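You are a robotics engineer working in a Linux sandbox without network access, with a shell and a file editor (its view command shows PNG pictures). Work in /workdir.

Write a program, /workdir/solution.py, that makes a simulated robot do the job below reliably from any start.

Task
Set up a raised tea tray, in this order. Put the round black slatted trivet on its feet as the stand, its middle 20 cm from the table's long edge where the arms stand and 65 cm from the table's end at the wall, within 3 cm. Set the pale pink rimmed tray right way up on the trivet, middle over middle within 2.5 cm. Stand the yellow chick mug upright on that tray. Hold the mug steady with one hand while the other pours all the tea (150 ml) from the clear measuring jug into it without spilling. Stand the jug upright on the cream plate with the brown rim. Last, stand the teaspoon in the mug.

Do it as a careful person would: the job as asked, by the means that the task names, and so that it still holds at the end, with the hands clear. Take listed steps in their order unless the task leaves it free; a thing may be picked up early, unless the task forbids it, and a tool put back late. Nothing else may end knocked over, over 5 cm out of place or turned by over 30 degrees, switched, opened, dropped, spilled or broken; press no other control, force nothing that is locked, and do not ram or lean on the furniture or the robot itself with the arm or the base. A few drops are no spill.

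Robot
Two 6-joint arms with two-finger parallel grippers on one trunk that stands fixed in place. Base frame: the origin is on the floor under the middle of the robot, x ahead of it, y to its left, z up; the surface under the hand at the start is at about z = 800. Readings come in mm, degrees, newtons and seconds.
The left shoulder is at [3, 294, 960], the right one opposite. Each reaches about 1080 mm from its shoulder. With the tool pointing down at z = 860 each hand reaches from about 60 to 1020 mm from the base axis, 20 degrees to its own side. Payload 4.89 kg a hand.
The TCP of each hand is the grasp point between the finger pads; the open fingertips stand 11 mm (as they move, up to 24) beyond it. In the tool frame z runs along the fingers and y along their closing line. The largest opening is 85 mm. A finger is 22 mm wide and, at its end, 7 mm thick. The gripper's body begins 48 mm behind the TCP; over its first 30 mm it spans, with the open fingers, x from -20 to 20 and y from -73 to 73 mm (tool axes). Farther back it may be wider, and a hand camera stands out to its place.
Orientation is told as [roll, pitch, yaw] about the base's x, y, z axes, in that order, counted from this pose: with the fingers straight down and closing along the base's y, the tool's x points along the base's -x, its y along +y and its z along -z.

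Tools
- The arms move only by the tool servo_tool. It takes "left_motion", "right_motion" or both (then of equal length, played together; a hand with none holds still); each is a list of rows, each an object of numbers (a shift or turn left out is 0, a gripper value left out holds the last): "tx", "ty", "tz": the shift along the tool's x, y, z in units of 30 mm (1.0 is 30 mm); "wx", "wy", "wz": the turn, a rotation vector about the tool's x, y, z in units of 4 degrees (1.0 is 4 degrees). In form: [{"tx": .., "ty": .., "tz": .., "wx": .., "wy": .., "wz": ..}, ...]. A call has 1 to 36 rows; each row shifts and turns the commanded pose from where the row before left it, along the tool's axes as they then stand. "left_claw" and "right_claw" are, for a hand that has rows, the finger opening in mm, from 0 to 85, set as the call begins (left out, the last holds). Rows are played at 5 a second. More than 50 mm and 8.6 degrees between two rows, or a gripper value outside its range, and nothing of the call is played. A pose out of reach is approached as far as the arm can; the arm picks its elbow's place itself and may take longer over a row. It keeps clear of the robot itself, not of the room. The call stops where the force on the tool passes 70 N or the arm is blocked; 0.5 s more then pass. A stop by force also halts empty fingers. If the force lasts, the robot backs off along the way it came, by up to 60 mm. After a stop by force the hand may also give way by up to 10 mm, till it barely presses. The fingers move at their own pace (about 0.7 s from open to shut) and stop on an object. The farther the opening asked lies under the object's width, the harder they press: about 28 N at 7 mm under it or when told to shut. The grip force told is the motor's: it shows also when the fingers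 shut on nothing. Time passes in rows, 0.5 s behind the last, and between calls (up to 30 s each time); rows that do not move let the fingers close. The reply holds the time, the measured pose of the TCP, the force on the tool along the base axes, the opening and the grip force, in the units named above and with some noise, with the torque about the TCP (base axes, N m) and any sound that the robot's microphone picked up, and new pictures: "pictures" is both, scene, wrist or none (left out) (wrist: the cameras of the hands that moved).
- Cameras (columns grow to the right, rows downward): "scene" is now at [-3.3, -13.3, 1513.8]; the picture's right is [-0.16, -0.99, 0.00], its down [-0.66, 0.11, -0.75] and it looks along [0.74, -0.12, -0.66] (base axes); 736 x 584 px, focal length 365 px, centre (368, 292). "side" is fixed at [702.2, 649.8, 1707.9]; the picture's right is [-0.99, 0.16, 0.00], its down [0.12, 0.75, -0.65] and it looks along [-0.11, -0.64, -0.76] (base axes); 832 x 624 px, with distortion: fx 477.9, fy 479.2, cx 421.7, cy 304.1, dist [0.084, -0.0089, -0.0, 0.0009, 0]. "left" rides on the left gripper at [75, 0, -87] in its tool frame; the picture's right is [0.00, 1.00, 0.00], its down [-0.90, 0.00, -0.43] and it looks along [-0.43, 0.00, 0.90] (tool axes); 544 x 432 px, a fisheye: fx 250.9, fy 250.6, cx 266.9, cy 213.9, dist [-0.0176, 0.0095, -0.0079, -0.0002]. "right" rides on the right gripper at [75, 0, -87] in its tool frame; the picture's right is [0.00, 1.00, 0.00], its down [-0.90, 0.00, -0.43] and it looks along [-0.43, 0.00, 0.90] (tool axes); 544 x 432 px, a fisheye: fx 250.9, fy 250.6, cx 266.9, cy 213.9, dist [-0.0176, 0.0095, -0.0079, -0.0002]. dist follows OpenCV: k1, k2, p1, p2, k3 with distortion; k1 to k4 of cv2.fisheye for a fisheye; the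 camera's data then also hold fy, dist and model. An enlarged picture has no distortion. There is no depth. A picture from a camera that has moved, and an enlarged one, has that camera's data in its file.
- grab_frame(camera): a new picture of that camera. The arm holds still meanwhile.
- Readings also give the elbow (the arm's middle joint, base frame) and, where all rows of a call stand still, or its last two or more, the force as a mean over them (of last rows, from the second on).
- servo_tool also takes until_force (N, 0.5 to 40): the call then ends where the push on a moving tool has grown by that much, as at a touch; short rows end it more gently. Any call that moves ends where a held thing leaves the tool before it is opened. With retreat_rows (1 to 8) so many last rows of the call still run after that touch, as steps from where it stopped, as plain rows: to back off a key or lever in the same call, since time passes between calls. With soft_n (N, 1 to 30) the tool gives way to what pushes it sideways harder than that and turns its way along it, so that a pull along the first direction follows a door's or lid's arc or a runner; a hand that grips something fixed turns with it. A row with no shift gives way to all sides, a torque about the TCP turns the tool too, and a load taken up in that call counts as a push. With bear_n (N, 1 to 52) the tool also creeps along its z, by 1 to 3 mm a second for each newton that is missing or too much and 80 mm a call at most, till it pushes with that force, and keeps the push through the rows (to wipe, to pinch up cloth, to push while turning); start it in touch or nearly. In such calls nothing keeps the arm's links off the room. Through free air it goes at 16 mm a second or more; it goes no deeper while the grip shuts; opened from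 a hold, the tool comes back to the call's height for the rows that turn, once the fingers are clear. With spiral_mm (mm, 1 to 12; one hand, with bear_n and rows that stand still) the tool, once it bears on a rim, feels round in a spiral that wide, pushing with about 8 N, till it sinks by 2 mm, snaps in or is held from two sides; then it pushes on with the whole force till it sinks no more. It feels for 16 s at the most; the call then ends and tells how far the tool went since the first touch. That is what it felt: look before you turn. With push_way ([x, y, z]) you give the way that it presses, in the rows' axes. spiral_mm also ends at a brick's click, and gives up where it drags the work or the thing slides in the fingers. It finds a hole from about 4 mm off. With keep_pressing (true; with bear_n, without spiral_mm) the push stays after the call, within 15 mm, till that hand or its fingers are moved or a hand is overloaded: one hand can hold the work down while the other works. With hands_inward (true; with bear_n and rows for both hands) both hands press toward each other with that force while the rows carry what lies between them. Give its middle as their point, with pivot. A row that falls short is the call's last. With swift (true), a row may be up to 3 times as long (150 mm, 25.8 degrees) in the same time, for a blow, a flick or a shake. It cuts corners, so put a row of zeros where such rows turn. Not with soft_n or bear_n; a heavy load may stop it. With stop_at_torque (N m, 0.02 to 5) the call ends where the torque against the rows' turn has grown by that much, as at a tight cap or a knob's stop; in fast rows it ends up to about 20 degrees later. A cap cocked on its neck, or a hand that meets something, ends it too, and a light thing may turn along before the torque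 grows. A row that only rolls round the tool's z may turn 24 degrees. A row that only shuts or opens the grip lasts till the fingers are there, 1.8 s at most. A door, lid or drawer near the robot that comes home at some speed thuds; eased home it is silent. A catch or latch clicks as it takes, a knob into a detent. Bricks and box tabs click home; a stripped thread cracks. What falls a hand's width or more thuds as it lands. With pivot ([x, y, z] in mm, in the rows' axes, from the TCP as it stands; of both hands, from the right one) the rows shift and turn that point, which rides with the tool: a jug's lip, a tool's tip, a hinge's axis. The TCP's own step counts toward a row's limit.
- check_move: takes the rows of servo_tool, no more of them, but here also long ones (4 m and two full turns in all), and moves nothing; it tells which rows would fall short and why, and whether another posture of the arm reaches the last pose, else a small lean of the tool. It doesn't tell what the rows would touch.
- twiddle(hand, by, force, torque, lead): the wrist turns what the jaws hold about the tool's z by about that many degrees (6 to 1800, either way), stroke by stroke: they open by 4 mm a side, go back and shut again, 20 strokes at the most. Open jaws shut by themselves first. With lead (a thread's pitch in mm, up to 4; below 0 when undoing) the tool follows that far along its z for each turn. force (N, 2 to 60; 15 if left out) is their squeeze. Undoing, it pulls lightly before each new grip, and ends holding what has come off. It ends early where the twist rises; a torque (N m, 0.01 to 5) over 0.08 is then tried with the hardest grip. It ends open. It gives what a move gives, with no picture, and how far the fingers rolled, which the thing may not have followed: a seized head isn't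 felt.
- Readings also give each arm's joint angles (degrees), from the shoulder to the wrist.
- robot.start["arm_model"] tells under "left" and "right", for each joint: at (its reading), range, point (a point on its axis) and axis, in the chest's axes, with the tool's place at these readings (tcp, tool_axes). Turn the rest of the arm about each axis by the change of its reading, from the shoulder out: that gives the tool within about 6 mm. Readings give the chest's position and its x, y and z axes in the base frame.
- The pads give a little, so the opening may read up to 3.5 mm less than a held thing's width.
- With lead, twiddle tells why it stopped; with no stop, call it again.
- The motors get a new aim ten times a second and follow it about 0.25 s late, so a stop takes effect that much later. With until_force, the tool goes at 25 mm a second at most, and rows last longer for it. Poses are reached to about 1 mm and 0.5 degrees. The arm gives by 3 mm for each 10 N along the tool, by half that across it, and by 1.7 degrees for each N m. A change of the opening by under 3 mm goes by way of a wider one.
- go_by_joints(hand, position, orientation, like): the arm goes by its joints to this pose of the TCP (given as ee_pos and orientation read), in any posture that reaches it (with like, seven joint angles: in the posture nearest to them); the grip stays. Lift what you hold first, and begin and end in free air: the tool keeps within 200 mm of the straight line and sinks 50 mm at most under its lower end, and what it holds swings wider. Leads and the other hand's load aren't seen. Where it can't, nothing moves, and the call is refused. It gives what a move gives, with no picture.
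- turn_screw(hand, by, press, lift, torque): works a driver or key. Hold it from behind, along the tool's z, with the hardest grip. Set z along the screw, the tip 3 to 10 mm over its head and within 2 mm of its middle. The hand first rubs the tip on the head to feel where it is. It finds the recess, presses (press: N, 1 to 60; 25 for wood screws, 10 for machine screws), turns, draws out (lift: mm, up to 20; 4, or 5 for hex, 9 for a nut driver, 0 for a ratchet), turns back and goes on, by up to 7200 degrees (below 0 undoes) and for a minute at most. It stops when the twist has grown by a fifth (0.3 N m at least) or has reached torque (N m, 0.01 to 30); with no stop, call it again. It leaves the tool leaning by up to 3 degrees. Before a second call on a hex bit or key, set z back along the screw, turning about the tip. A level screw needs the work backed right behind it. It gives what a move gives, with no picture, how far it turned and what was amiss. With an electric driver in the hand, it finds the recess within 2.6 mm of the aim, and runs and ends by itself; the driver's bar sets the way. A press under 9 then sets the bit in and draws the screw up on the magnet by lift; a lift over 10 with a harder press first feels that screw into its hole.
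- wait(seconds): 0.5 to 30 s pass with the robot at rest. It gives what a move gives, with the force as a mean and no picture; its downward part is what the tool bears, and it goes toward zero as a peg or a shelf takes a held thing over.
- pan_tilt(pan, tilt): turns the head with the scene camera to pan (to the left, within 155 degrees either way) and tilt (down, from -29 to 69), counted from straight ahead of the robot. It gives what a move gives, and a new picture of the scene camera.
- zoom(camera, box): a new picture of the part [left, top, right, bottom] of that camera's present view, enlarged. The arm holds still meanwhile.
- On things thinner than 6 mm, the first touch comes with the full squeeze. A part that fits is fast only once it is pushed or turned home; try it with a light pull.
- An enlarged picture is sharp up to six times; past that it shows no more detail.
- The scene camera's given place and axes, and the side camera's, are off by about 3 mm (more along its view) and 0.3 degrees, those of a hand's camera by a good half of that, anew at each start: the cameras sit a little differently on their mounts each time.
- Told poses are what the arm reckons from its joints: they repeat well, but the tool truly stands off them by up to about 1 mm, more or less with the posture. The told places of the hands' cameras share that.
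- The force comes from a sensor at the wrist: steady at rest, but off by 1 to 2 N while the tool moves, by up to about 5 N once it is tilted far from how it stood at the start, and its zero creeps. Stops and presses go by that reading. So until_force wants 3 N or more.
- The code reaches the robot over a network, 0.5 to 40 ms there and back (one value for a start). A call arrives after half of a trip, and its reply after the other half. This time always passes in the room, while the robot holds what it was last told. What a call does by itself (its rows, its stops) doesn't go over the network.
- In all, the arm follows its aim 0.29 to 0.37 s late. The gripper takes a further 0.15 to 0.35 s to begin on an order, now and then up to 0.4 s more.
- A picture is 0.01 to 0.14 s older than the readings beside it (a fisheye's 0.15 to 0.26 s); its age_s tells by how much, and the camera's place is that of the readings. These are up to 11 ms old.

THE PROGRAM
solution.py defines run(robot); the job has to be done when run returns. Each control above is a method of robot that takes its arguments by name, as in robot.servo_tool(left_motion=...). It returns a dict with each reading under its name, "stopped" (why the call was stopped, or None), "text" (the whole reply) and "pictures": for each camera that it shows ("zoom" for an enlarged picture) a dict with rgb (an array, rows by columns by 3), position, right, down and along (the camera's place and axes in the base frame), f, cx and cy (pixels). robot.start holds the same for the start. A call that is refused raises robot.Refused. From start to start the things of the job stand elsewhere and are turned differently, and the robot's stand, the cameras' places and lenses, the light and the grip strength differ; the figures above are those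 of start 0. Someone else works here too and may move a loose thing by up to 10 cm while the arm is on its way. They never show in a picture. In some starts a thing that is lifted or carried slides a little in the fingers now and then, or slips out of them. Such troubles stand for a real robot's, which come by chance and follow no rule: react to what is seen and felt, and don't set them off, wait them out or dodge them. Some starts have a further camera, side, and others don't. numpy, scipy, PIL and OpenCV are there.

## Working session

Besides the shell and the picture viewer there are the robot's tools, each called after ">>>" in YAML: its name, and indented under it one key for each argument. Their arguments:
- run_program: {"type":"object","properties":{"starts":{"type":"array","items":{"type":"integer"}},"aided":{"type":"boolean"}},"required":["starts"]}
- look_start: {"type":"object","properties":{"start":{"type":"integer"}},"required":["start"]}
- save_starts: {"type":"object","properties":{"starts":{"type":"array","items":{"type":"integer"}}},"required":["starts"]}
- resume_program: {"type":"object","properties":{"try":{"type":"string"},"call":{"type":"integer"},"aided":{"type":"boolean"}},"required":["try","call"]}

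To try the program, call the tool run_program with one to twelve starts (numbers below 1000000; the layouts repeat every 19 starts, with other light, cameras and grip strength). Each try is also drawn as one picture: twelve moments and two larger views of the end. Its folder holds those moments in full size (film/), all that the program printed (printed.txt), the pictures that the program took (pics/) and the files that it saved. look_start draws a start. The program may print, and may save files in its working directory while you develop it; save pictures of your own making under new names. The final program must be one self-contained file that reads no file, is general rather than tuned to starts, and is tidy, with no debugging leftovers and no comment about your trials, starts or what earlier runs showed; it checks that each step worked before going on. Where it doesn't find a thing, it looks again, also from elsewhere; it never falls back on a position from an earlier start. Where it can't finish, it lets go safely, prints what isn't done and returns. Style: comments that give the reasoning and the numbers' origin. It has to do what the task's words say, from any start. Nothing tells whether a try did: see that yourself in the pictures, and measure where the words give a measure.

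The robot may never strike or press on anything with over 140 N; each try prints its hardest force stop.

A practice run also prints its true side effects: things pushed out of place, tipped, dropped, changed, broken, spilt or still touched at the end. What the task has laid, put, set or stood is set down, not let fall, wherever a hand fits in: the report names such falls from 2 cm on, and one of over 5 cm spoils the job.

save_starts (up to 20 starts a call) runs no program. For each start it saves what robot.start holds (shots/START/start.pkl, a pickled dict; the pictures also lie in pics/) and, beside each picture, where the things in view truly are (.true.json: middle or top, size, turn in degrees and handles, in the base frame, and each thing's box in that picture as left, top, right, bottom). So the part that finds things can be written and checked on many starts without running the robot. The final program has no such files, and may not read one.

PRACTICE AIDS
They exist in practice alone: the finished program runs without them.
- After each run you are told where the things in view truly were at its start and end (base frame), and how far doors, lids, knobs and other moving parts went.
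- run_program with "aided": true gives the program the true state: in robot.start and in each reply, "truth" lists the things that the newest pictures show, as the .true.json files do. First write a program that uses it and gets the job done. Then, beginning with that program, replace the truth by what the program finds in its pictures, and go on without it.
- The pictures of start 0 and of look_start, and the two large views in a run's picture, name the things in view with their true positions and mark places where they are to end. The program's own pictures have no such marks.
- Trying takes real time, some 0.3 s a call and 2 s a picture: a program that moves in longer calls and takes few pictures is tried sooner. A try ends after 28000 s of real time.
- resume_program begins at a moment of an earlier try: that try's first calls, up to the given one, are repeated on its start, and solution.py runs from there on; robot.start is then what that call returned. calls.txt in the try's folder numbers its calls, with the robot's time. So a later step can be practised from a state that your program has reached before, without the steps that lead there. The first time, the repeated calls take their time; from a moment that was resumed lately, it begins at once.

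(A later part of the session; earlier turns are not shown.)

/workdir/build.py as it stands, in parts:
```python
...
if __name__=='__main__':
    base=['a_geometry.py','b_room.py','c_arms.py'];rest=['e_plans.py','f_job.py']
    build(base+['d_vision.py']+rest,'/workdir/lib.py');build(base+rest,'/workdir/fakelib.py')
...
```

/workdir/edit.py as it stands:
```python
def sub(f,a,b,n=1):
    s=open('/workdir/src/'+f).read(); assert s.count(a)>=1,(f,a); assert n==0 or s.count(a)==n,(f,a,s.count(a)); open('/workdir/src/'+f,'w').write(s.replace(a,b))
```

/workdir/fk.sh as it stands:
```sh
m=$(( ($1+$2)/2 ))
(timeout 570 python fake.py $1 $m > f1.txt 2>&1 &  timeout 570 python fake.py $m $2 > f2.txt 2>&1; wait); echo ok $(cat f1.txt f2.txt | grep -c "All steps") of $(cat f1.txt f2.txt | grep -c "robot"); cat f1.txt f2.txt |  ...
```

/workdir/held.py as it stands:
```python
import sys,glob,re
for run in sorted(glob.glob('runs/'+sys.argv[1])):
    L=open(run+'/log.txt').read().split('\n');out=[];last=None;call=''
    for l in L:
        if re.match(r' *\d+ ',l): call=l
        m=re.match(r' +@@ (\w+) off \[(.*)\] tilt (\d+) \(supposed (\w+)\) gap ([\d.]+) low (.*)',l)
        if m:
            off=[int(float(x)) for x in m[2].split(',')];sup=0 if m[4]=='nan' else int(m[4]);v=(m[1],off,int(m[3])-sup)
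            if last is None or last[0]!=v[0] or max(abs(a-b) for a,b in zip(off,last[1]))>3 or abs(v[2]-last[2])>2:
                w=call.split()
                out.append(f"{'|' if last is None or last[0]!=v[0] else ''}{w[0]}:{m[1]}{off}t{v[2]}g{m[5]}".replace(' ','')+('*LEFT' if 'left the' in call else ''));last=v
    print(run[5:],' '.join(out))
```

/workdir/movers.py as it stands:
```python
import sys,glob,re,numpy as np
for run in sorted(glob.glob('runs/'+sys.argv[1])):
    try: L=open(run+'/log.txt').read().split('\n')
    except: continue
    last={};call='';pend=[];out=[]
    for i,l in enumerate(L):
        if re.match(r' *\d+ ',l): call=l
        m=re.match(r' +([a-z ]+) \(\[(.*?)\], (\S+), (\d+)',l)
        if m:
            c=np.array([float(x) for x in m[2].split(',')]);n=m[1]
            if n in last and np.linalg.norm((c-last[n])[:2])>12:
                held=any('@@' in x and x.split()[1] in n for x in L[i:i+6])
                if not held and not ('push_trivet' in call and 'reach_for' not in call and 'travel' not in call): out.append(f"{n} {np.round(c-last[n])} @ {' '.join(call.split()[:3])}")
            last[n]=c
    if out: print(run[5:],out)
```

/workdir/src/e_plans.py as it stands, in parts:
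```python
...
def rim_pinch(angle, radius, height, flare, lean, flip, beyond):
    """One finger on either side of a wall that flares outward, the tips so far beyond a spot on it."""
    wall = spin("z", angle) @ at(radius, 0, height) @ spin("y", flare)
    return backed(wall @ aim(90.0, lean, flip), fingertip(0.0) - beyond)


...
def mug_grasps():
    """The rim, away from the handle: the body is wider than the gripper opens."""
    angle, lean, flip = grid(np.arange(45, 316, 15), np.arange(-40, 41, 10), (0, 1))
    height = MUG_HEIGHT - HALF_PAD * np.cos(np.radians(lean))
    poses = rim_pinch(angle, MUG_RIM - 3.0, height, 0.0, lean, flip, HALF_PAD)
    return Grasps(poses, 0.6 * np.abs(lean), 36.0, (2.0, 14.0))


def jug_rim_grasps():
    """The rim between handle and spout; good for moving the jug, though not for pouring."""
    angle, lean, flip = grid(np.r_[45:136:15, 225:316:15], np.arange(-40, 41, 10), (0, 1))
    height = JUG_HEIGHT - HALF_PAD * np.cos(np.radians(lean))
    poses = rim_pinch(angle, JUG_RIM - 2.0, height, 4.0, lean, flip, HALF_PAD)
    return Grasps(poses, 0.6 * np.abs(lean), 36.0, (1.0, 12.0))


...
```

```bash
cd /workdir; for s in 145 141 101; do echo $s; grep -E "====|@@|STOP" runs/027_start$s/log.txt | cut -c1-190 | awk '/@@/{print $2,$4,$5,$6,"t"$8,"g"$12; next} /STOP/{next} {print}' | uniq | tr '\n' ';' | sed 's/====/\n==/g'; echo; done
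```

```text
145

== mug 0 40;
== mug 0 20;mug [4.0, -1.0, 1.0] t1 g8.4;mug [3.0, -1.0, 1.0] t1 g8.4;mug [4.0, -1.0, 1.0] t1 g8.4;mug [3.0, -1.0, -0.0] t0 g35.9;
== mug 3 40;mug [-1.0, -2.0, 1.0] t1 g12.3;mug [-0.0, -1.0, 1.0] t1 g12.3;mug [-0.0, -0.0, -0.0] t0 g35.5;
== mug 3 20;mug [4.0, -0.0, 2.0] t3 g8.7;mug [4.0, 0.0, 3.0] t3 g8.7;mug [4.0, -1.0, 0.0] t0 g36.5;
== mug 0 10;mug [4.0, -3.0, 0.0] t0 g7.2;mug [3.0, -3.0, -0.0] t0 g7.2;mug [4.0, -3.0, -0.0] t0 g7.2;mug [4.0, -3.0, -0.0] t0 g35.9;
== mug 0 30;mug [3.0, -1.0, 1.0] t0 g10.1;mug [3.0, -1.0, 0.0] t1 g10.1;mug [3.0, -0.0, 1.0] t1 g10.1;mug [3.0, -0.0, 0.0] t0 g35.5;
141

== mug 0 40;mug [3.0, 1.0, -1.0] t1 g10.8;mug [1.0, 4.0, -3.0] t5 g9.5;mug [1.0, 5.0, -3.0] t5 g9.5;mug [-0.0, 7.0, -6.0] t0 g36.0;
== mug 0 20;
== mug 3 40;mug [2.0, -3.0, 0.0] t2 g10.4;mug [2.0, -2.0, -0.0] t3 g10.4;mug [2.0, -2.0, 0.0] t3 g10.4;mug [-0.0, -4.0, -1.0] t0 g36.0;
== mug 3 20;mug [-3.0, 1.0, 1.0] t3 g8.8;mug [-2.0, 1.0, 1.0] t3 g8.8;mug [-5.0, 2.0, 0.0] t0 g36.0;
== mug 0 10;
== mug 0 30;mug [-1.0, -1.0, 0.0] t1 g9.2;mug [-0.0, -1.0, 1.0] t1 g9.2;mug [-1.0, -1.0, -0.0] t1 g9.2;mug [-1.0, -1.0, -0.0] t0 g36.0;
101

== mug 0 40;mug [2.0, 2.0, -0.0] t0 g11.5;mug [1.0, 2.0, -1.0] t1 g11.2;mug [-0.0, 1.0, -1.0] t0 g35.6;
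== mug 0 20;mug [-1.0, -3.0, 0.0] t1 g8.4;mug [-1.0, -2.0, 0.0] t1 g8.4;mug [-1.0, -3.0, 1.0] t1 g8.4;mug [-1.0, -3.0, -0.0] t0 g36.1;
== mug 3 40;
== mug 3 20;mug [-3.0, -5.0, 1.0] t3 g8.4;mug [-2.0, -5.0, 1.0] t3 g8.4;mug [-4.0, -8.0, 0.0] t0 g36.1;
== mug 0 10;mug [-0.0, -1.0, 0.0] t1 g8.1;mug [0.0, -1.0, 0.0] t0 g8.1;mug [0.0, -1.0, -0.0] t0 g8.1;mug [-0.0, -0.0, -0.0] t0 g35.6;
== mug 0 30;mug [-0.0, -1.0, -0.0] t1 g9.5;mug [0.0, -1.0, 0.0] t1 g9.5;mug [-1.0, -1.0, -0.0] t1 g9.5;mug [-1.0, -1.0, -0.0] t0 g36.1;
```

```bash
cd /workdir; for s in 145 141 101; do echo $s; grep -E "====|recheck mug|chick mug" runs/027_start$s/log.txt | cut -c1-150 | grep -B3 -A1 False ; done; echo; grep -h "recheck mug" runs/02[67]_*/log.txt | sed 's/.*\[ *\([-0-9.]*\) *\([-0-9.]*\) *\] \(True\|False\).*/\1 \2 \3/' | sort -n | head -12
```

```text
145
        chick mug ([957.0, -369.0, 857.0], -14.0, 0, [800.0, 914.0])
==== mug 0 40
        chick mug ([934.0, -277.0, 857.0], -13.0, 0, [800.0, 914.0])
      ## recheck mug [0.07 0.31] False False known at [953.1, -351.6, 800.0] yaw -92.5 err 94.9 mm -2.1 deg
==== mug 0 20
      ## recheck mug [0.57 0.11] True False known at [928.0, -257.2, 800.0] yaw -89.4 err 3.0 mm 1.0 deg
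      ## recheck mug [0.58 0.13] True False known at [928.0, -257.2, 800.0] yaw -89.4 err 3.0 mm 1.0 deg
      ## recheck mug [0.53 0.16] True False known at [928.0, -257.2, 800.0] yaw -89.4 err 3.0 mm 1.0 deg
        chick mug ([934.0, -278.0, 857.0], -15.0, 0, [800.0, 915.0])
--
        chick mug ([903.0, -334.0, 858.0], -15.0, 1, [799.0, 916.0])
        chick mug ([903.0, -333.0, 857.0], -15.0, 0, [800.0, 914.0])
==== mug 3 40
      ## recheck mug [0.49 0.14] True False known at [897.7, -315.0, 800.0] yaw -91.9 err 1.0 mm 0.5 deg
      ## recheck mug [0.48 0.18] True False known at [897.7, -315.0, 800.0] yaw -91.9 err 1.0 mm 0.5 deg
      ## recheck mug [0.46 0.16] True False known at [897.7, -315.0, 800.0] yaw -91.9 err 1.0 mm 0.5 deg
        chick mug ([902.0, -331.0, 858.0], -12.0, 1, [799.0, 917.0])
--
        chick mug ([902.0, -269.0, 858.0], -11.0, 1, [799.0, 917.0])
        chick mug ([903.0, -269.0, 857.0], -10.0, 0, [800.0, 914.0])
==== mug 3 20
      ## recheck mug [0.5 0. ] True False known at [895.9, -252.7, 800.0] yaw -88.1 err 0.3 mm -0.7 deg
      ## recheck mug [0.49 0.18] True False known at [895.9, -252.7, 800.0] yaw -88.1 err 0.3 mm -0.7 deg
      ## recheck mug [0.44 0.15] True False known at [895.9, -252.7, 800.0] yaw -88.1 err 0.3 mm -0.7 deg
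        chick mug ([903.0, -272.0, 859.0], -7.0, 3, [798.0, 921.0])
--
        chick mug ([905.0, -332.0, 859.0], -9.0, 3, [798.0, 921.0])
        chick mug ([904.0, -332.0, 857.0], -10.0, 0, [800.0, 914.0])
==== mug 0 10
      ## recheck mug [0.53 0.22] True False known at [897.1, -314.7, 800.0] yaw -86.9 err 0.8 mm 0.5 deg
      ## recheck mug [0.51 0.13] True False known at [897.1, -314.7, 800.0] yaw -86.9 err 0.8 mm 0.5 deg
      ## recheck mug [0.48 0.14] True False known at [897.1, -314.7, 800.0] yaw -86.9 err 0.8 mm 0.5 deg
        chick mug ([901.0, -336.0, 857.0], -14.0, 0, [800.0, 914.0])
--
        chick mug ([900.0, -272.0, 882.0], -17.0, 0, [825.0, 939.0])
        chick mug ([900.0, -273.0, 857.0], -17.0, 0, [800.0, 914.0])
==== mug 0 30
      ## recheck mug [0.51 0.17] True False known at [895.5, -255.1, 800.0] yaw -94.4 err 0.9 mm 0.0 deg
      ## recheck mug [0.58 0.16] True False known at [895.5, -255.1, 800.0] yaw -94.4 err 0.9 mm 0.0 deg
      ## recheck mug [0.57 0.17] True False known at [895.5, -255.1, 800.0] yaw -94.4 err 0.9 mm 0.0 deg
        chick mug ([900.0, -275.0, 857.0], -19.0, 0, [800.0, 915.0])
141
        chick mug ([715.0, -544.0, 857.0], -135.0, 0, [800.0, 914.0])
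==== mug 0 40
      ## recheck mug [0.59 0.  ] True False known at [730.0, -551.2, 800.0] yaw 145.0 err 4.5 mm -2.6 deg
      ## recheck mug [0.64 0.  ] True False known at [730.0, -551.2, 800.0] yaw 145.0 err 4.5 mm -2.6 deg
      ## recheck mug [0.47 0.  ] True False known at [730.0, -551.2, 800.0] yaw 145.0 err 4.5 mm -2.6 deg
        chick mug ([709.0, -546.0, 857.0], -136.0, 0, [800.0, 915.0])
--
        chick mug ([935.0, -321.0, 860.0], -102.0, 5, [795.0, 924.0])
        chick mug ([936.0, -323.0, 857.0], -104.0, 0, [800.0, 914.0])
==== mug 0 20
      ## recheck mug [0.52 0.  ] True False known at [953.5, -316.6, 800.0] yaw 178.8 err 0.6 mm 0.2 deg
        chick mug ([974.0, -416.0, 857.0], -101.0, 0, [800.0, 914.0])
      ## recheck mug [0.02 0.56] False at [994.3, -409.5, 800.0] yaw -178.8 err 3.7 mm -0.3 deg known at [953.5, -316.6, 800.0] yaw 178.8 err 99.6 mm 
==== mug 3 40
      ## recheck mug [0.48 0.15] True False known at [995.9, -410.9, 800.0] yaw -179.4 err 5.6 mm -1.0 deg
      ## recheck mug [0.47 0.  ] True False known at [995.9, -410.9, 800.0] yaw -179.4 err 5.6 mm -1.0 deg
      ## recheck mug [0.43 0.  ] True False known at [995.9, -410.9, 800.0] yaw -179.4 err 5.6 mm -1.0 deg
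        chick mug ([977.0, -416.0, 858.0], -106.0, 2, [797.0, 919.0])
--
        chick mug ([935.0, -315.0, 858.0], -106.0, 3, [797.0, 919.0])
        chick mug ([937.0, -313.0, 857.0], -107.0, 0, [800.0, 914.0])
==== mug 3 20
      ## recheck mug [0.54 0.  ] True False known at [954.9, -307.3, 800.0] yaw 175.3 err 0.8 mm -0.3 deg
      ## recheck mug [0.52 0.  ] True False known at [954.9, -307.3, 800.0] yaw 175.3 err 0.8 mm -0.3 deg
      ## recheck mug [0.42 0.  ] True False known at [954.9, -307.3, 800.0] yaw 175.3 err 0.8 mm -0.3 deg
        chick mug ([940.0, -313.0, 858.0], -103.0, 3, [797.0, 919.0])
--
        chick mug ([1001.0, -318.0, 857.0], -97.0, 0, [800.0, 914.0])
==== mug 0 10
==== mug 0 30
      ## recheck mug [0.57 0.  ] True False known at [1018.0, -309.4, 800.0] yaw -174.8 err 1.1 mm -0.4 deg
      ## recheck mug [0.55 0.  ] True False known at [1018.0, -309.4, 800.0] yaw -174.8 err 1.1 mm -0.4 deg
      ## recheck mug [0.4 0. ] True False known at [1018.0, -309.4, 800.0] yaw -174.8 err 1.1 mm -0.4 deg
        chick mug ([1003.0, -317.0, 857.0], -93.0, 1, [799.0, 916.0])
101
        chick mug ([502.0, -510.0, 857.0], 132.0, 0, [800.0, 914.0])
==== mug 0 40
      ## recheck mug [0.44 0.  ] True False known at [497.0, -530.9, 800.0] yaw 53.7 err 3.5 mm -0.8 deg
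      ## recheck mug [0.44 0.  ] True False known at [497.0, -530.9, 800.0] yaw 53.7 err 3.5 mm -0.8 deg
      ## recheck mug [0.41 0.  ] True False known at [497.0, -530.9, 800.0] yaw 53.7 err 3.5 mm -0.8 deg
        chick mug ([501.0, -510.0, 857.0], 131.0, 0, [800.0, 915.0])
--
        chick mug ([531.0, -359.0, 857.0], 137.0, 1, [799.0, 916.0])
        chick mug ([531.0, -360.0, 857.0], 136.0, 0, [800.0, 914.0])
==== mug 0 20
      ## recheck mug [0.45 0.14] True False known at [528.1, -379.4, 800.0] yaw 58.9 err 1.7 mm 0.3 deg
      ## recheck mug [0.43 0.15] True False known at [528.1, -379.4, 800.0] yaw 58.9 err 1.7 mm 0.3 deg
      ## recheck mug [0.39 0.17] True False known at [528.1, -379.4, 800.0] yaw 58.9 err 1.7 mm 0.3 deg
        chick mug ([532.0, -363.0, 857.0], 133.0, 1, [799.0, 915.0])
--
        chick mug ([533.0, -302.0, 857.0], 134.0, 0, [800.0, 914.0])
==== mug 3 40
        chick mug ([560.0, -348.0, 857.0], 132.0, 0, [800.0, 914.0])
      ## recheck mug [0.15 0.49] False at [555.7, -370.8, 800.0] yaw 55.1 err 5.4 mm 0.5 deg known at [527.8, -321.7, 800.0] yaw 55.1 err 51.8 mm 0.5 
==== mug 3 20
      ## recheck mug [0.51 0.1 ] True False known at [553.8, -369.6, 800.0] yaw 53.2 err 4.4 mm -1.3 deg
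      ## recheck mug [0.5  0.11] True False known at [553.8, -369.6, 800.0] yaw 53.2 err 4.4 mm -1.3 deg
      ## recheck mug [0.37 0.2 ] True False known at [553.8, -369.6, 800.0] yaw 53.2 err 4.4 mm -1.3 deg
        chick mug ([561.0, -356.0, 858.0], 126.0, 4, [796.0, 920.0])
--
        chick mug ([532.0, -240.0, 857.0], 134.0, 0, [800.0, 915.0])
        chick mug ([531.0, -240.0, 857.0], 134.0, 0, [800.0, 914.0])
==== mug 0 30
      ## recheck mug [0.59 0.15] True False known at [525.7, -259.2, 800.0] yaw 55.6 err 2.2 mm -1.0 deg
      ## recheck mug [0.57 0.17] True False known at [525.7, -259.2, 800.0] yaw 55.6 err 2.2 mm -1.0 deg
      ## recheck mug [0.39 0.15] True False known at [525.7, -259.2, 800.0] yaw 55.6 err 2.2 mm -1.0 deg
        chick mug ([530.0, -242.0, 857.0], 130.0, 1, [799.0, 916.0])

0.02 0.56 False
0.07 0.31 False
0.15 0.49 False
0.37 0.2 True
0.39 0.15 True
0.39 0.17 True
0.4 0. True
0.4 0.18 True
0.41 0. True
0.42 0. True
0.42 0. True
0.42 0. True
```

```bash
cd /workdir; python - <<'E'
from edit import sub
sub('e_plans.py',"36.0, (2.0, 14.0))","36.0, (2.0, 17.0))")
sub('e_plans.py',"36.0, (1.0, 12.0))","36.0, (1.0, 13.0))")
sub('e_plans.py','''"""One finger on either side of a wall that flares outward, the tips so far beyond a spot on it."""''','''"""One finger on either side of a wall that flares outward, the tips so far beyond a spot."""''')
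E
python build.py final; python lint.py; python build.py dev; bash fk.sh 0 19
```

```text
1683 lines; longest 100 ; dev marks 0
ok 19 of 19
```

```bash
cd /workdir; bash fk.sh 1000 1060
```

```text
ok 60 of 60
      1 Trying to stand the jug on the plate: no grip takes the jug to its place.
      1 1005 robot 348s calls 116 cpu 11.7 push tray:r14 mug:r10 MOVED-jug jug:l4 mug:r50 jug:l90 jug:l4 spoon:r50
```

>>> run_program:
  starts: [146,147,148,149,150,151,152,153,154,155,156,157]
  aided: true

```text
start 146: the program ran to its end; ended at 385 s after 160 calls; force stops 0; side effects: none; picture: runs/028_start146/film.png
truly, at the start (base frame, mm): trivet middle [535.0, 310.0, 809.0], turned -9.0 degrees; back table top [690.0, 134.0, 800.0], turned 90.0 degrees; small tray middle [518.0, -248.0, 810.0], turned 90.0 degrees; chick mug middle [852.0, -380.0, 857.0], turned 7.0 degrees; measuring jug middle [892.0, 68.0, 872.0], turned 5.0 degrees; side plate middle [839.0, 308.0, 809.0], turned 30.0 degrees; teaspoon middle [724.0, -240.0, 807.0], turned -85.0 degrees; lamp head middle [903.0, -452.0, 1135.0], turned to -0.4 degrees (shut -30.0, open 50.0)
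truly, at the end (base frame, mm): trivet middle [576.0, 17.0, 809.0], turned -11.0 degrees; back table top [690.0, 134.0, 800.0], turned 90.0 degrees; small tray middle [575.0, 19.0, 828.0], turned 90.0 degrees; chick mug middle [573.0, 0.0, 878.0], turned -24.0 degrees; measuring jug middle [837.0, 328.0, 877.0], turned 105.0 degrees; side plate middle [839.0, 308.0, 809.0], turned 30.0 degrees; teaspoon middle [582.0, 27.0, 892.0], turned -136.0 degrees
truly, parts that move: lamp head turns from -30 (shut) to 50 (open) degrees: -0.4 at the start, -0.4 to -0.4 on the way, -0.4 at the end; lamp button slides from 0 (shut) to 2 (open) mm: -0 at the start, -0 to -0 on the way, -0 at the end; thermometer button slides from 0 (shut) to 2 (open) mm: -0 at the start, -0 to -0 on the way, -0 at the end
All steps are done.
calls 160 clock 385.2 cpu 28.1

start 147: the program ran to its end; ended at 475 s after 211 calls; force stops 0; side effects: none; picture: runs/028_start147/film.png
truly, at the start (base frame, mm): trivet middle [618.0, 180.0, 809.0], turned -114.0 degrees; back table top [740.0, 84.0, 800.0], turned 90.0 degrees; small tray middle [548.0, -357.0, 810.0], turned 90.0 degrees; chick mug middle [815.0, -448.0, 857.0], turned 34.0 degrees; measuring jug middle [900.0, -40.0, 872.0], turned 110.0 degrees; side plate middle [936.0, 375.0, 809.0], turned 75.0 degrees; teaspoon middle [895.0, -242.0, 807.0], turned -132.0 degrees
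truly, at the end (base frame, mm): trivet middle [629.0, -30.0, 809.0], turned -116.0 degrees; back table top [740.0, 84.0, 800.0], turned 90.0 degrees; small tray middle [625.0, -31.0, 828.0], turned 105.0 degrees; chick mug middle [629.0, -51.0, 878.0], turned -24.0 degrees; measuring jug middle [930.0, 385.0, 877.0], turned 107.0 degrees; side plate middle [936.0, 375.0, 809.0], turned 75.0 degrees; teaspoon middle [611.0, -24.0, 893.0], turned -30.0 degrees
truly, parts that move: lamp head turns from -30 (shut) to 50 (open) degrees: -0.4 at the start, -0.4 to -0.4 on the way, -0.4 at the end; lamp button slides from 0 (shut) to 2 (open) mm: -0 at the start, -0 to -0 on the way, -0 at the end; thermometer button slides from 0 (shut) to 2 (open) mm: -0 at the start, -0 to -0 on the way, -0 at the end
Trying to put the trivet in its place: the trivet is no longer seen where it was.
Trying to pour the tea into the mug: the jug is no longer seen where it was.
All steps are done.
calls 211 clock 475.2 cpu 33.0

start 148: the program ran to its end; ended at 473 s after 204 calls; force stops 0; side effects: none; picture: runs/028_start148/film.png
truly, at the start (base frame, mm): trivet middle [554.0, 104.0, 809.0], turned 24.0 degrees; back table top [690.0, 134.0, 800.0], turned 90.0 degrees; small tray middle [528.0, -375.0, 810.0], turned 90.0 degrees; chick mug middle [741.0, -547.0, 857.0], turned 6.0 degrees; measuring jug middle [803.0, 110.0, 872.0], turned -98.0 degrees; side plate middle [810.0, 341.0, 809.0], turned -68.0 degrees; teaspoon middle [780.0, -318.0, 807.0], turned 163.0 degrees
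truly, at the end (base frame, mm): trivet middle [581.0, 18.0, 809.0], turned 22.0 degrees; back table top [690.0, 134.0, 800.0], turned 90.0 degrees; small tray middle [579.0, 21.0, 828.0], turned 75.0 degrees; chick mug middle [579.0, -2.0, 878.0], turned -27.0 degrees; measuring jug middle [811.0, 323.0, 877.0], turned -75.0 degrees; side plate middle [810.0, 341.0, 809.0], turned -68.0 degrees; teaspoon middle [569.0, 30.0, 892.0], turned -64.0 degrees
truly, parts that move: lamp head turns from -30 (shut) to 50 (open) degrees: -0.4 at the start, -0.4 to -0.4 on the way, -0.4 at the end; lamp button slides from 0 (shut) to 2 (open) mm: -0 at the start, -0 to -0 on the way, -0 at the end; thermometer button slides from 0 (shut) to 2 (open) mm: -0 at the start, -0 to -0 on the way, -0 at the end
Trying to pour the tea into the mug: the jug is no longer seen where it was.
All steps are done.
calls 204 clock 472.9 cpu 32.7

start 149: the program ran to its end; ended at 433 s after 177 calls; force stops 0; side effects: none; picture: runs/028_start149/film.png
truly, at the start (base frame, mm): trivet middle [694.0, 277.0, 809.0], turned -176.0 degrees; back table top [790.0, 134.0, 800.0], turned 90.0 degrees; small tray middle [600.0, -284.0, 810.0], turned 90.0 degrees; chick mug middle [886.0, -494.0, 857.0], turned -120.0 degrees; measuring jug middle [918.0, -191.0, 872.0], turned 85.0 degrees; side plate middle [936.0, 372.0, 809.0], turned 42.0 degrees; teaspoon middle [747.0, -324.0, 807.0], turned 77.0 degrees
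truly, at the end (base frame, mm): trivet middle [682.0, 21.0, 809.0], turned -178.0 degrees; back table top [790.0, 134.0, 800.0], turned 90.0 degrees; small tray middle [683.0, 21.0, 828.0], turned 90.0 degrees; chick mug middle [680.0, 12.0, 878.0], turned -23.0 degrees; measuring jug middle [934.0, 389.0, 877.0], turned 92.0 degrees; side plate middle [936.0, 372.0, 809.0], turned 42.0 degrees; teaspoon middle [688.0, 18.0, 892.0], turned 129.0 degrees
truly, parts that move: thermometer button slides from 0 (shut) to 2 (open) mm: -0 at the start, -0 to -0 on the way, -0 at the end; lamp head turns from -30 (shut) to 50 (open) degrees: -0.4 at the start, -0.4 to -0.4 on the way, -0.4 at the end; lamp button slides from 0 (shut) to 2 (open) mm: -0 at the start, -0 to -0 on the way, -0 at the end
All steps are done.
calls 177 clock 432.6 cpu 30.7

start 150: the program ran to its end; ended at 406 s after 170 calls; force stops 0; side effects: none; picture: runs/028_start150/film.png
truly, at the start (base frame, mm): trivet middle [657.0, 95.0, 809.0], turned 79.0 degrees; back table top [740.0, 84.0, 800.0], turned 90.0 degrees; small tray middle [622.0, -425.0, 810.0], turned 90.0 degrees; chick mug middle [861.0, -437.0, 857.0], turned -178.0 degrees; measuring jug middle [878.0, 34.0, 872.0], turned -180.0 degrees; side plate middle [908.0, 347.0, 809.0], turned -87.0 degrees; teaspoon middle [944.0, -174.0, 807.0], turned 53.0 degrees; lamp head middle [952.0, -502.0, 1135.0], turned to -0.4 degrees (shut -30.0, open 50.0)
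truly, at the end (base frame, mm): trivet middle [630.0, -22.0, 809.0], turned 74.0 degrees; back table top [740.0, 84.0, 800.0], turned 90.0 degrees; small tray middle [631.0, -20.0, 828.0], turned 90.0 degrees; chick mug middle [633.0, -35.0, 878.0], turned -29.0 degrees; measuring jug middle [898.0, 332.0, 877.0], turned -121.0 degrees; side plate middle [908.0, 347.0, 809.0], turned -87.0 degrees; teaspoon middle [637.0, -30.0, 892.0], turned 103.0 degrees
truly, parts that move: lamp head turns from -30 (shut) to 50 (open) degrees: -0.4 at the start, -0.4 to -0.4 on the way, -0.4 at the end; thermometer button slides from 0 (shut) to 2 (open) mm: -0 at the start, -0 to -0 on the way, -0 at the end; lamp button slides from 0 (shut) to 2 (open) mm: -0 at the start, -0 to -0 on the way, -0 at the end
Trying to put the trivet in its place: the trivet is no longer seen where it was.
All steps are done.
calls 170 clock 406.2 cpu 27.0

start 151: the program ran to its end; ended at 444 s after 191 calls; force stops 0; side effects: none; picture: runs/028_start151/film.png
truly, at the start (base frame, mm): trivet middle [552.0, 60.0, 809.0], turned -113.0 degrees; back table top [740.0, 84.0, 800.0], turned 90.0 degrees; small tray middle [662.0, -400.0, 810.0], turned 90.0 degrees; chick mug middle [891.0, -390.0, 857.0], turned -88.0 degrees; measuring jug middle [905.0, -28.0, 872.0], turned -64.0 degrees; side plate middle [837.0, 257.0, 809.0], turned -80.0 degrees; teaspoon middle [915.0, -239.0, 807.0], turned 158.0 degrees
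truly, at the end (base frame, mm): trivet middle [628.0, -30.0, 809.0], turned -116.0 degrees; back table top [740.0, 84.0, 800.0], turned 90.0 degrees; small tray middle [630.0, -27.0, 828.0], turned 90.0 degrees; chick mug middle [626.0, -46.0, 878.0], turned -27.0 degrees; measuring jug middle [831.0, 275.0, 877.0], turned 106.0 degrees; side plate middle [837.0, 257.0, 809.0], turned -80.0 degrees; teaspoon middle [641.0, -28.0, 892.0], turned -177.0 degrees
truly, parts that move: lamp head turns from -30 (shut) to 50 (open) degrees: -0.4 at the start, -0.4 to -0.4 on the way, -0.4 at the end; lamp button slides from 0 (shut) to 2 (open) mm: -0 at the start, -0 to -0 on the way, -0 at the end; thermometer button slides from 0 (shut) to 2 (open) mm: -0 at the start, -0 to -0 on the way, -0 at the end
Trying to stand the spoon in the mug: the right arm stopped: stopped in row 5 (right hand): the held thing left the tool; the commanded pose is now the measured one.
All steps are done.
calls 191 clock 443.7 cpu 34.5

start 152: the program ran to its end; ended at 452 s after 205 calls; force stops 0; side effects: none; picture: runs/028_start152/film.png
truly, at the start (base frame, mm): trivet middle [508.0, 70.0, 809.0], turned -96.0 degrees; back table top [740.0, 134.0, 800.0], turned 90.0 degrees; small tray middle [579.0, -463.0, 810.0], turned 90.0 degrees; chick mug middle [819.0, -469.0, 857.0], turned 176.0 degrees; measuring jug middle [893.0, 63.0, 872.0], turned -176.0 degrees; side plate middle [822.0, 307.0, 809.0], turned 27.0 degrees; teaspoon middle [838.0, -85.0, 807.0], turned -176.0 degrees
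truly, at the end (base frame, mm): trivet middle [628.0, 22.0, 809.0], turned -97.0 degrees; back table top [740.0, 134.0, 800.0], turned 90.0 degrees; small tray middle [633.0, 22.0, 828.0], turned 90.0 degrees; chick mug middle [638.0, 7.0, 878.0], turned -24.0 degrees; measuring jug middle [817.0, 321.0, 877.0], turned 108.0 degrees; side plate middle [822.0, 307.0, 809.0], turned 27.0 degrees; teaspoon middle [652.0, 29.0, 892.0], turned 175.0 degrees
truly, parts that move: lamp head turns from -30 (shut) to 50 (open) degrees: -0.4 at the start, -0.4 to -0.4 on the way, -0.4 at the end; lamp button slides from 0 (shut) to 2 (open) mm: -0 at the start, -0 to -0 on the way, -0 at the end; thermometer button slides from 0 (shut) to 2 (open) mm: -0 at the start, -0 to -0 on the way, -0 at the end
Trying to put the trivet in its place: the trivet is no longer seen where it was.
Trying to set the tray on the trivet: the tray is not between the fingers (gap 0.0 mm).
Trying to stand the spoon in the mug: the spoon is no longer seen where it was.
All steps are done.
calls 205 clock 451.6 cpu 32.0

start 153: the program ran to its end; ended at 424 s after 176 calls; force stops 0; side effects: none; picture: runs/028_start153/film.png
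truly, at the start (base frame, mm): trivet middle [717.0, 206.0, 809.0], turned -125.0 degrees; back table top [790.0, 134.0, 800.0], turned 90.0 degrees; small tray middle [596.0, -394.0, 810.0], turned 90.0 degrees; chick mug middle [873.0, -420.0, 857.0], turned 73.0 degrees; measuring jug middle [965.0, -85.0, 872.0], turned -4.0 degrees; side plate middle [1000.0, 235.0, 809.0], turned -86.0 degrees; teaspoon middle [972.0, -255.0, 807.0], turned -112.0 degrees
truly, at the end (base frame, mm): trivet middle [679.0, 24.0, 809.0], turned -124.0 degrees; back table top [790.0, 134.0, 800.0], turned 90.0 degrees; small tray middle [678.0, 26.0, 828.0], turned 90.0 degrees; chick mug middle [676.0, 4.0, 878.0], turned -32.0 degrees; measuring jug middle [1003.0, 246.0, 877.0], turned 90.0 degrees; side plate middle [1000.0, 235.0, 809.0], turned -86.0 degrees; teaspoon middle [685.0, 33.0, 891.0], turned -135.0 degrees
truly, parts that move: thermometer button slides from 0 (shut) to 2 (open) mm: -0 at the start, -0 to -0 on the way, -0 at the end; lamp head turns from -30 (shut) to 50 (open) degrees: -0.4 at the start, -0.4 to -0.4 on the way, -0.4 at the end; lamp button slides from 0 (shut) to 2 (open) mm: -0 at the start, -0 to -0 on the way, -0 at the end
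All steps are done.
calls 176 clock 423.8 cpu 30.3

start 154: the program ran to its end; ended at 514 s after 225 calls; force stops 0; side effects: none; picture: runs/028_start154/film.png
truly, at the start (base frame, mm): trivet middle [621.0, 10.0, 809.0], turned -128.0 degrees; back table top [790.0, 84.0, 800.0], turned 90.0 degrees; small tray middle [553.0, -410.0, 810.0], turned 90.0 degrees; chick mug middle [896.0, -426.0, 857.0], turned 62.0 degrees; measuring jug middle [922.0, -30.0, 872.0], turned -59.0 degrees; side plate middle [893.0, 262.0, 809.0], turned -88.0 degrees; teaspoon middle [757.0, -244.0, 807.0], turned -29.0 degrees
truly, at the end (base frame, mm): trivet middle [680.0, -29.0, 809.0], turned -128.0 degrees; back table top [790.0, 84.0, 800.0], turned 90.0 degrees; small tray middle [680.0, -29.0, 828.0], turned 90.0 degrees; chick mug middle [679.0, -45.0, 878.0], turned -28.0 degrees; measuring jug middle [895.0, 246.0, 877.0], turned -72.0 degrees; side plate middle [893.0, 262.0, 809.0], turned -88.0 degrees; teaspoon middle [685.0, -17.0, 890.0], turned -164.0 degrees
truly, parts that move: lamp head turns from -30 (shut) to 50 (open) degrees: -0.4 at the start, -0.4 to -0.4 on the way, -0.4 at the end; lamp button slides from 0 (shut) to 2 (open) mm: -0 at the start, -0 to -0 on the way, -0 at the end; thermometer button slides from 0 (shut) to 2 (open) mm: -0 at the start, -0 to -0 on the way, -0 at the end
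Trying to pour the tea into the mug: the jug is no longer seen where it was.
Trying to stand the spoon in the mug: the spoon is not between the fingers (gap 0.0 mm).
All steps are done.
calls 225 clock 513.9 cpu 36.1

start 155: the program ran to its end; ended at 461 s after 189 calls; force stops 0; side effects: none; picture: runs/028_start155/film.png
truly, at the start (base frame, mm): trivet middle [550.0, 286.0, 809.0], turned 178.0 degrees; back table top [740.0, 134.0, 800.0], turned 90.0 degrees; small tray middle [503.0, -284.0, 810.0], turned 90.0 degrees; chick mug middle [801.0, -560.0, 857.0], turned 58.0 degrees; measuring jug middle [832.0, 52.0, 872.0], turned 107.0 degrees; side plate middle [904.0, 445.0, 809.0], turned -28.0 degrees; teaspoon middle [844.0, -128.0, 807.0], turned 27.0 degrees; lamp head middle [952.0, -452.0, 1135.0], turned to -0.4 degrees (shut -30.0, open 50.0)
truly, at the end (base frame, mm): trivet middle [628.0, 17.0, 809.0], turned 178.0 degrees; back table top [740.0, 134.0, 800.0], turned 90.0 degrees; small tray middle [628.0, 22.0, 828.0], turned 90.0 degrees; chick mug middle [626.0, 6.0, 878.0], turned -44.0 degrees; measuring jug middle [893.0, 458.0, 877.0], turned 135.0 degrees; side plate middle [904.0, 445.0, 809.0], turned -28.0 degrees; teaspoon middle [639.0, 11.0, 892.0], turned 117.0 degrees
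truly, parts that move: lamp head turns from -30 (shut) to 50 (open) degrees: -0.4 at the start, -0.4 to -0.4 on the way, -0.4 at the end; lamp button slides from 0 (shut) to 2 (open) mm: -0 at the start, -0 to -0 on the way, -0 at the end; thermometer button slides from 0 (shut) to 2 (open) mm: -0 at the start, -0 to -0 on the way, -0 at the end
Trying to pour the tea into the mug: the jug is no longer seen where it was.
All steps are done.
calls 189 clock 461.0 cpu 29.7

start 156: the program ran to its end; ended at 394 s after 166 calls; force stops 0; side effects: none; picture: runs/028_start156/film.png
truly, at the start (base frame, mm): trivet middle [600.0, 300.0, 809.0], turned 90.0 degrees; back table top [740.0, 184.0, 800.0], turned 90.0 degrees; small tray middle [593.0, -242.0, 810.0], turned 90.0 degrees; chick mug middle [768.0, -499.0, 857.0], turned 1.0 degrees; measuring jug middle [843.0, 56.0, 872.0], turned -23.0 degrees; side plate middle [842.0, 342.0, 809.0], turned -148.0 degrees; teaspoon middle [832.0, -280.0, 807.0], turned -95.0 degrees; lamp head middle [953.0, -402.0, 1135.0], turned to -0.4 degrees (shut -30.0, open 50.0)
truly, at the end (base frame, mm): trivet middle [630.0, 69.0, 809.0], turned 89.0 degrees; back table top [740.0, 184.0, 800.0], turned 90.0 degrees; small tray middle [632.0, 69.0, 828.0], turned 90.0 degrees; chick mug middle [650.0, 49.0, 878.0], turned 3.0 degrees; measuring jug middle [847.0, 360.0, 877.0], turned 84.0 degrees; side plate middle [842.0, 342.0, 809.0], turned -148.0 degrees; teaspoon middle [643.0, 78.0, 891.0], turned -100.0 degrees
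truly, parts that move: lamp head turns from -30 (shut) to 50 (open) degrees: -0.4 at the start, -0.4 to -0.4 on the way, -0.4 at the end; lamp button slides from 0 (shut) to 2 (open) mm: -0 at the start, -0 to -0 on the way, -0 at the end; thermometer button slides from 0 (shut) to 2 (open) mm: -0 at the start, -0 to -0 on the way, -0 at the end
Trying to stand the mug on the tray: the mug is no longer seen where it was.
All steps are done.
calls 166 clock 394.1 cpu 33.2

start 157: the program ran to its end; ended at 374 s after 160 calls; force stops 0; side effects: none; picture: runs/028_start157/film.png
truly, at the start (base frame, mm): trivet middle [647.0, 309.0, 809.0], turned 101.0 degrees; back table top [790.0, 134.0, 800.0], turned 90.0 degrees; small tray middle [667.0, -268.0, 810.0], turned 90.0 degrees; chick mug middle [908.0, -332.0, 857.0], turned 45.0 degrees; measuring jug middle [908.0, 55.0, 872.0], turned 64.0 degrees; side plate middle [932.0, 305.0, 809.0], turned -123.0 degrees; teaspoon middle [908.0, -161.0, 807.0], turned 22.0 degrees
truly, at the end (base frame, mm): trivet middle [678.0, 18.0, 809.0], turned 100.0 degrees; back table top [790.0, 134.0, 800.0], turned 90.0 degrees; small tray middle [680.0, 19.0, 828.0], turned 90.0 degrees; chick mug middle [680.0, 0.0, 878.0], turned -28.0 degrees; measuring jug middle [940.0, 316.0, 877.0], turned 73.0 degrees; side plate middle [932.0, 305.0, 809.0], turned -123.0 degrees; teaspoon middle [686.0, 4.0, 892.0], turned 119.0 degrees
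truly, parts that move: lamp head turns from -30 (shut) to 50 (open) degrees: -0.4 at the start, -0.4 to -0.4 on the way, -0.4 at the end; lamp button slides from 0 (shut) to 2 (open) mm: -0 at the start, -0 to -0 on the way, -0 at the end; thermometer button slides from 0 (shut) to 2 (open) mm: -0 at the start, -0 to -0 on the way, -0 at the end
Trying to set the tray on the trivet: the right arm stopped: stopped in row 11 (right hand): the held thing left the tool; the commanded pose is now the measured one.
All steps are done.
calls 160 clock 373.6 cpu 25.5
```

```bash
cd /workdir; python held.py '028_*' | cut -c1-420; python margins.py '028_*'; python movers.py '028_*' | cut -c1-250
```

```text
028_start146 |36:tray[0,1,-7]t4g3.3 41:tray[0,1,-1]t0g3.3 |56:mug[3,-2,-1]t0g7.9 |79:jug[-1,1,3]t1g3.6 105:jug[1,-1,-3]t2g10.6 |145:spoon[0,0,0]t7g7.6 147:spoon[0,0,1]t0g7.6 155:spoon[1,1,-10]t-9g28.1
028_start147 |45:tray[-2,-1,-6]t4g3.2 46:tray[-1,-1,-15]t6g2.9 50:tray[-1,-2,-5]t0g2.9 |65:mug[1,-1,0]t0g7.2 |89:jug[-2,2,0]t0g4.3 155:jug[-4,1,-6]t0g32.8 |180:spoon[-1,0,1]t2g7.9 207:spoon[4,0,-10]t-5g27.7
028_start148 |35:tray[2,1,-7]t4g3.1 40:tray[2,1,0]t0g3.1 |55:mug[3,-3,0]t1g10.1 |78:jug[-1,-2,0]t1g4.5 148:jug[-1,-2,-4]t0g33.6 |173:spoon[-1,0,1]t0g8.0 192:spoon[-5,0,1]t0g7.3 200:spoon[4,1,-9]t-6g27.6
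028_start149 |35:tray[-2,-1,-8]t5g3.1 40:tray[-3,-1,0]t0g3.1 |56:mug[0,0,2]t1g10.7 |81:jug[0,3,1]t0g5.2 106:jug[0,-2,-2]t2g10.1 |146:spoon[-4,1,-1]t3g7.6 165:spoon[-2,0,0]t0g7.1 173:spoon[7,1,-9]t-7g27.5
028_start150 |45:tray[0,0,-8]t5g3.1 50:tray[-1,-1,0]t0g3.1 |65:mug[-1,-3,2]t-1g8.1 |88:jug[1,-1,-1]t0g5.3 114:jug[1,0,-2]t3g9.6 130:jug[1,0,-5]t0g32.9 |156:spoon[-8,-1,0]t9g7.1 158:spoon[-7,-1,0]t1g7.1 166:spoon[-7,-2,-10]t-8g27.9
028_start151 |35:tray[0,1,-6]t4g3.0 40:tray[0,1,-1]t0g3.0 |55:mug[0,-1,2]t1g7.6 |78:jug[0,-5,3]t-1g5.7 81:jug[0,-4,-1]t0g36.1 104:jug[1,2,-2]t2g9.5 |144:spoon[-3,1,1]t1g7.6 162:spoon[-8,-1,-43]t5g0.0*LEFT 177:spoon[0,0,0]t5g7.6 179:spoon[-4,0,-1]t2g7.2 187:spoon[-3,-1,-13]t-7g28.1
028_start152 |44:tray[-2,5,-18]t0g0.0 57:tray[-1,-2,-8]t5g3.3 62:tray[1,-2,-1]t0g3.3 |77:mug[0,0,3]t0g8.9 |101:jug[0,3,2]t0g5.3 127:jug[1,-1,-3]t2g9.6 |174:spoon[-5,0,1]t1g7.9 191:spoon[-1,-1,1]t4g7.6 193:spoon[-2,-1,0]t1g7.6 201:spoon[-1,-1,-10]t-8g28.1
028_start153 |36:tray[0,1,-7]t4g3.2 41:tray[0,1,-1]t-1g3.2 |56:mug[3,-4,3]t1g7.7 |80:jug[2,5,0]t1g4.8 105:jug[1,-2,-3]t3g10.0 120:jug[-1,-2,-5]t0g33.2 |145:spoon[-2,0,0]t1g7.7 172:spoon[-1,0,-11]t-10g28.4
028_start154 |34:tray[-2,0,-7]t4g3.2 39:tray[-1,0,-1]t0g3.2 |54:mug[2,-1,3]t0g7.2 55:mug[0,-2,-6]t2g6.4 |77:jug[-1,-2,1]t1g5.2 78:jug[5,-4,-2]t5g3.6 80:jug[8,-7,-8]t0g36.0 131:jug[1,1,-3]t3g9.6 147:jug[0,0,-7]t0g32.4 |172:spoon[3,0,0]t1g7.6 175:spoon[174,-1,-120]t-55g0.0 194:spoon[6,-5,20]t23g8.0 197:spoon[0,0,1]t13g28.4 213:spoon[1,0,1]t1g7.2 220:spoon[1,-4,1]t22g2.8 221:spoon[3,0,-9]t24g28.0
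028_start155 |36:tray[-6,1,-7]t3g3.2 41:tray[-6,1,-1]t0g3.2 |56:mug[1,-3,2]t1g10.9 |79:jug[0,1,0]t0g5.1 150:jug[1,-2,-4]t0g32.6 |175:spoon[-2,-1,1]t1g7.7 185:spoon[6,1,-11]t-7g27.5
028_start156 |35:tray[1,1,-7]t4g3.1 40:tray[1,2,0]t0g3.1 |63:mug[2,1,3]t1g10.3 64:mug[6,5,4]t6g8.9 69:mug[6,10,-2]t0g36.5 |86:jug[-1,4,-1]t1g4.8 112:jug[1,0,-3]t2g9.6 117:jug[1,-4,-2]t3g9.6 127:jug[2,-4,-7]t0g32.9 |152:spoon[0,1,0]t0g7.7 162:spoon[2,-2,-9]t-10g28.1
028_start157 |36:tray[1,0,-8]t5g3.3 37:tray[-84,6,-49]t0g0.0*LEFT 52:tray[-3,0,-9]t5g3.3 53:tray[-2,1,-16]t6g3.0 57:tray[-2,2,-5]t0g3.0 |72:mug[2,-2,-1]t0g8.1 |106:jug[1,-2,-2]t3g10.0 121:jug[-1,-4,-6]t0g33.3 |146:spoon[0,0,2]t1g7.8 156:spoon[6,1,-10]t-7g27.4
trivet     n30 score min 0.46 p5 0.48  err max 3.9 p95 3.7  ang max 0.0 p95 0.0 028_start147 028_start152 028_start146
tray       n27 score min 0.70 p5 0.70  err max 4.6 p95 4.3  ang max 0.8 p95 0.6 028_start154 028_start155 028_start155
mug        n54 score min 0.53 p5 0.56  err max 6.4 p95 3.8  ang max 2.6 p95 1.3 028_start155 028_start153 028_start149
plate      n12 score min 0.62 p5 0.69  err max 4.8 p95 3.9  ang max 0.0 p95 0.0 028_start147 028_start152 028_start146
jug        n27 score min 0.52 p5 0.54  err max 4.0 p95 3.9  ang max 0.8 p95 0.8 028_start147 028_start152 028_start154
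jug-empty  n12 score min 0.46 p5 0.47  err max 3.7 p95 3.5  ang max 0.8 p95 0.7 028_start153 028_start152 028_start147
spoon      n23 score min 0.40 p5 0.52  err max 5.3 p95 5.2  ang max 5.4 p95 1.4 028_start152 028_start152 028_start152
red before 6.95 after 18.13 green [0.0, 0.0, 0.0, 0.0, 0.0, 0.0, 0.0, 0.0, 0.0, 0.0, 0.0, 0.0, 0.0, 0.1, 0.11, 0.11, 0.11, 0.11, 0.11, 0.11, 0.11, 0.12, 0.12, 0.12, 0.15]
028_start147 ['trivet [-66. -40.   0.] @ 15 28.6 trivet>push_trivet>reach_for>feel']
028_start150 ['trivet [ 48. -10.   0.] @ 13 26.0 trivet>push_trivet>travel', 'trivet [40. -9.  0.] @ 15 28.9 trivet>push_trivet>reach_for>feel']
028_start152 ['trivet [ 13. -70.   0.] @ 15 26.1 trivet>push_trivet>reach_for>feel']
028_start156 ['chick mug [60. 22.  0.] @ 48 98.4 mug>move>take>close_on>travel']
```

```bash
cd /workdir; for s in 147 148 154 155; do echo $s; grep -E "^ *[0-9]+ |recheck jug|measuring jug|locate jug" runs/028_start$s/log.txt | cut -c1-170 | grep -B5 -A1 -E "recheck jug \[[^]]*\] False" | grep -v "^--" ; done
```

```text
147
107  223.9 pour>take>close_on>set_fingers l n8 [762.2, 155.5, 924.1] [0.7, 74.9, -179.1] F[-0.2, -0.8, 0.4] M[-0.08, 0.03, 0.09] gap 33.1 0.1
108  223.9 pour>take>close_on>reach_for>from_hand
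      ## recheck jug [0.22 0.16] True False known at [838.7, 59.4, 800.0] yaw 90.0 err 2.0 mm 0.0 deg
109  227.3 pour>take>close_on>reach_for>feel l n11 [796.2, 155.4, 915.6] [0.7, 74.9, -179.1] F[-0.2, -0.9, 0.5] M[-0.06, 0.03, 0.09] gap 33.1 0.1
110  227.3 pour>take>close_on>reach_for>from_hand
      ## recheck jug [0.19 0.26] False False known at [838.7, 59.4, 800.0] yaw 90.0 err 2.0 mm 0.0 deg
111  230.1 pour>take>close_on>set_fingers l n8 [796.1, 155.4, 915.6] [0.7, 74.9, -179.1] F[-0.2, -0.6, 0.2] M[-0.09, 0.01, 0.06] gap 33.1 0.1
148
 99  205.7 pour>take>close_on>reach_for>feel l n11 [509.4, 247.9, 903.3] [-123.0, 89.7, 60.6] F[2.2, 4.6, -1.2] M[0.03, -0.17, -0.58] gap 33.2 0.0
100  205.7 pour>take>close_on>reach_for>from_hand
      ## recheck jug [0.23 0.23] True False known at [548.9, 346.6, 800.0] yaw -86.9 err 1.3 mm 0.1 deg
101  209.1 pour>take>close_on>reach_for>feel l n11 [544.2, 250.8, 903.8] [-122.9, 89.7, 60.6] F[1.3, 5.1, -1.0] M[0.04, -0.14, -0.64] gap 33.2 0.1
102  209.1 pour>take>close_on>reach_for>from_hand
      ## recheck jug [0.18 0.24] False False known at [548.9, 346.6, 800.0] yaw -86.9 err 1.3 mm 0.1 deg
103  211.8 pour>take>close_on>set_fingers l n8 [544.2, 250.8, 903.8] [-121.9, 89.7, 61.7] F[1.3, 4.9, -0.7] M[0.04, -0.1, -0.63] gap 33.2 0.0
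154
 98  204.5 pour>take>close_on>reach_for>feel l n11 [542.3, 194.2, 904.0] [90.4, 89.7, -88.5] F[2.0, 1.9, 2.4] M[-0.05, 0.44, -0.21] gap 32.8 0.0
 99  204.5 pour>take>close_on>reach_for>from_hand
      ## recheck jug [0.21 0.17] True False known at [584.5, 292.5, 800.0] yaw -88.8 err 2.3 mm -0.8 deg
100  208.0 pour>take>close_on>reach_for>feel l n11 [576.9, 195.4, 903.9] [91.0, 89.7, -87.9] F[1.0, 2.1, 2.6] M[-0.06, 0.5, -0.25] gap 32.8 0.0
101  208.0 pour>take>close_on>reach_for>from_hand
      ## recheck jug [0.15 0.25] False False known at [584.5, 292.5, 800.0] yaw -88.8 err 2.3 mm -0.8 deg
102  210.9 pour>take>close_on>set_fingers l n8 [576.9, 195.4, 904.0] [93.3, 89.7, -85.6] F[1.0, 2.2, 2.6] M[-0.05, 0.49, -0.27] gap 32.8 0.1
155
100  218.7 pour>take>close_on>reach_for>feel l n11 [854.0, 264.3, 904.2] [116.2, 89.8, -65.4] F[-0.9, -0.9, -1.6] M[-0.09, -0.23, 0.14] gap 32.6 0.0
101  218.7 pour>take>close_on>reach_for>from_hand
      ## recheck jug [0.22 0.24] True False known at [895.5, 166.2, 800.0] yaw 88.1 err 1.2 mm 0.1 deg
102  222.1 pour>take>close_on>reach_for>feel l n11 [889.2, 263.4, 904.2] [116.8, 89.8, -64.8] F[-0.7, -0.5, -1.2] M[-0.09, -0.18, 0.1] gap 32.6 0.1
103  222.1 pour>take>close_on>reach_for>from_hand
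      ## recheck jug [0.18 0.24] False False known at [895.5, 166.2, 800.0] yaw 88.1 err 1.2 mm 0.1 deg
104  224.8 pour>take>close_on>set_fingers l n8 [889.1, 263.4, 904.2] [117.0, 89.8, -64.7] F[-0.4, -0.6, -1.2] M[-0.08, -0.17, 0.1] gap 32.6 0.0
```

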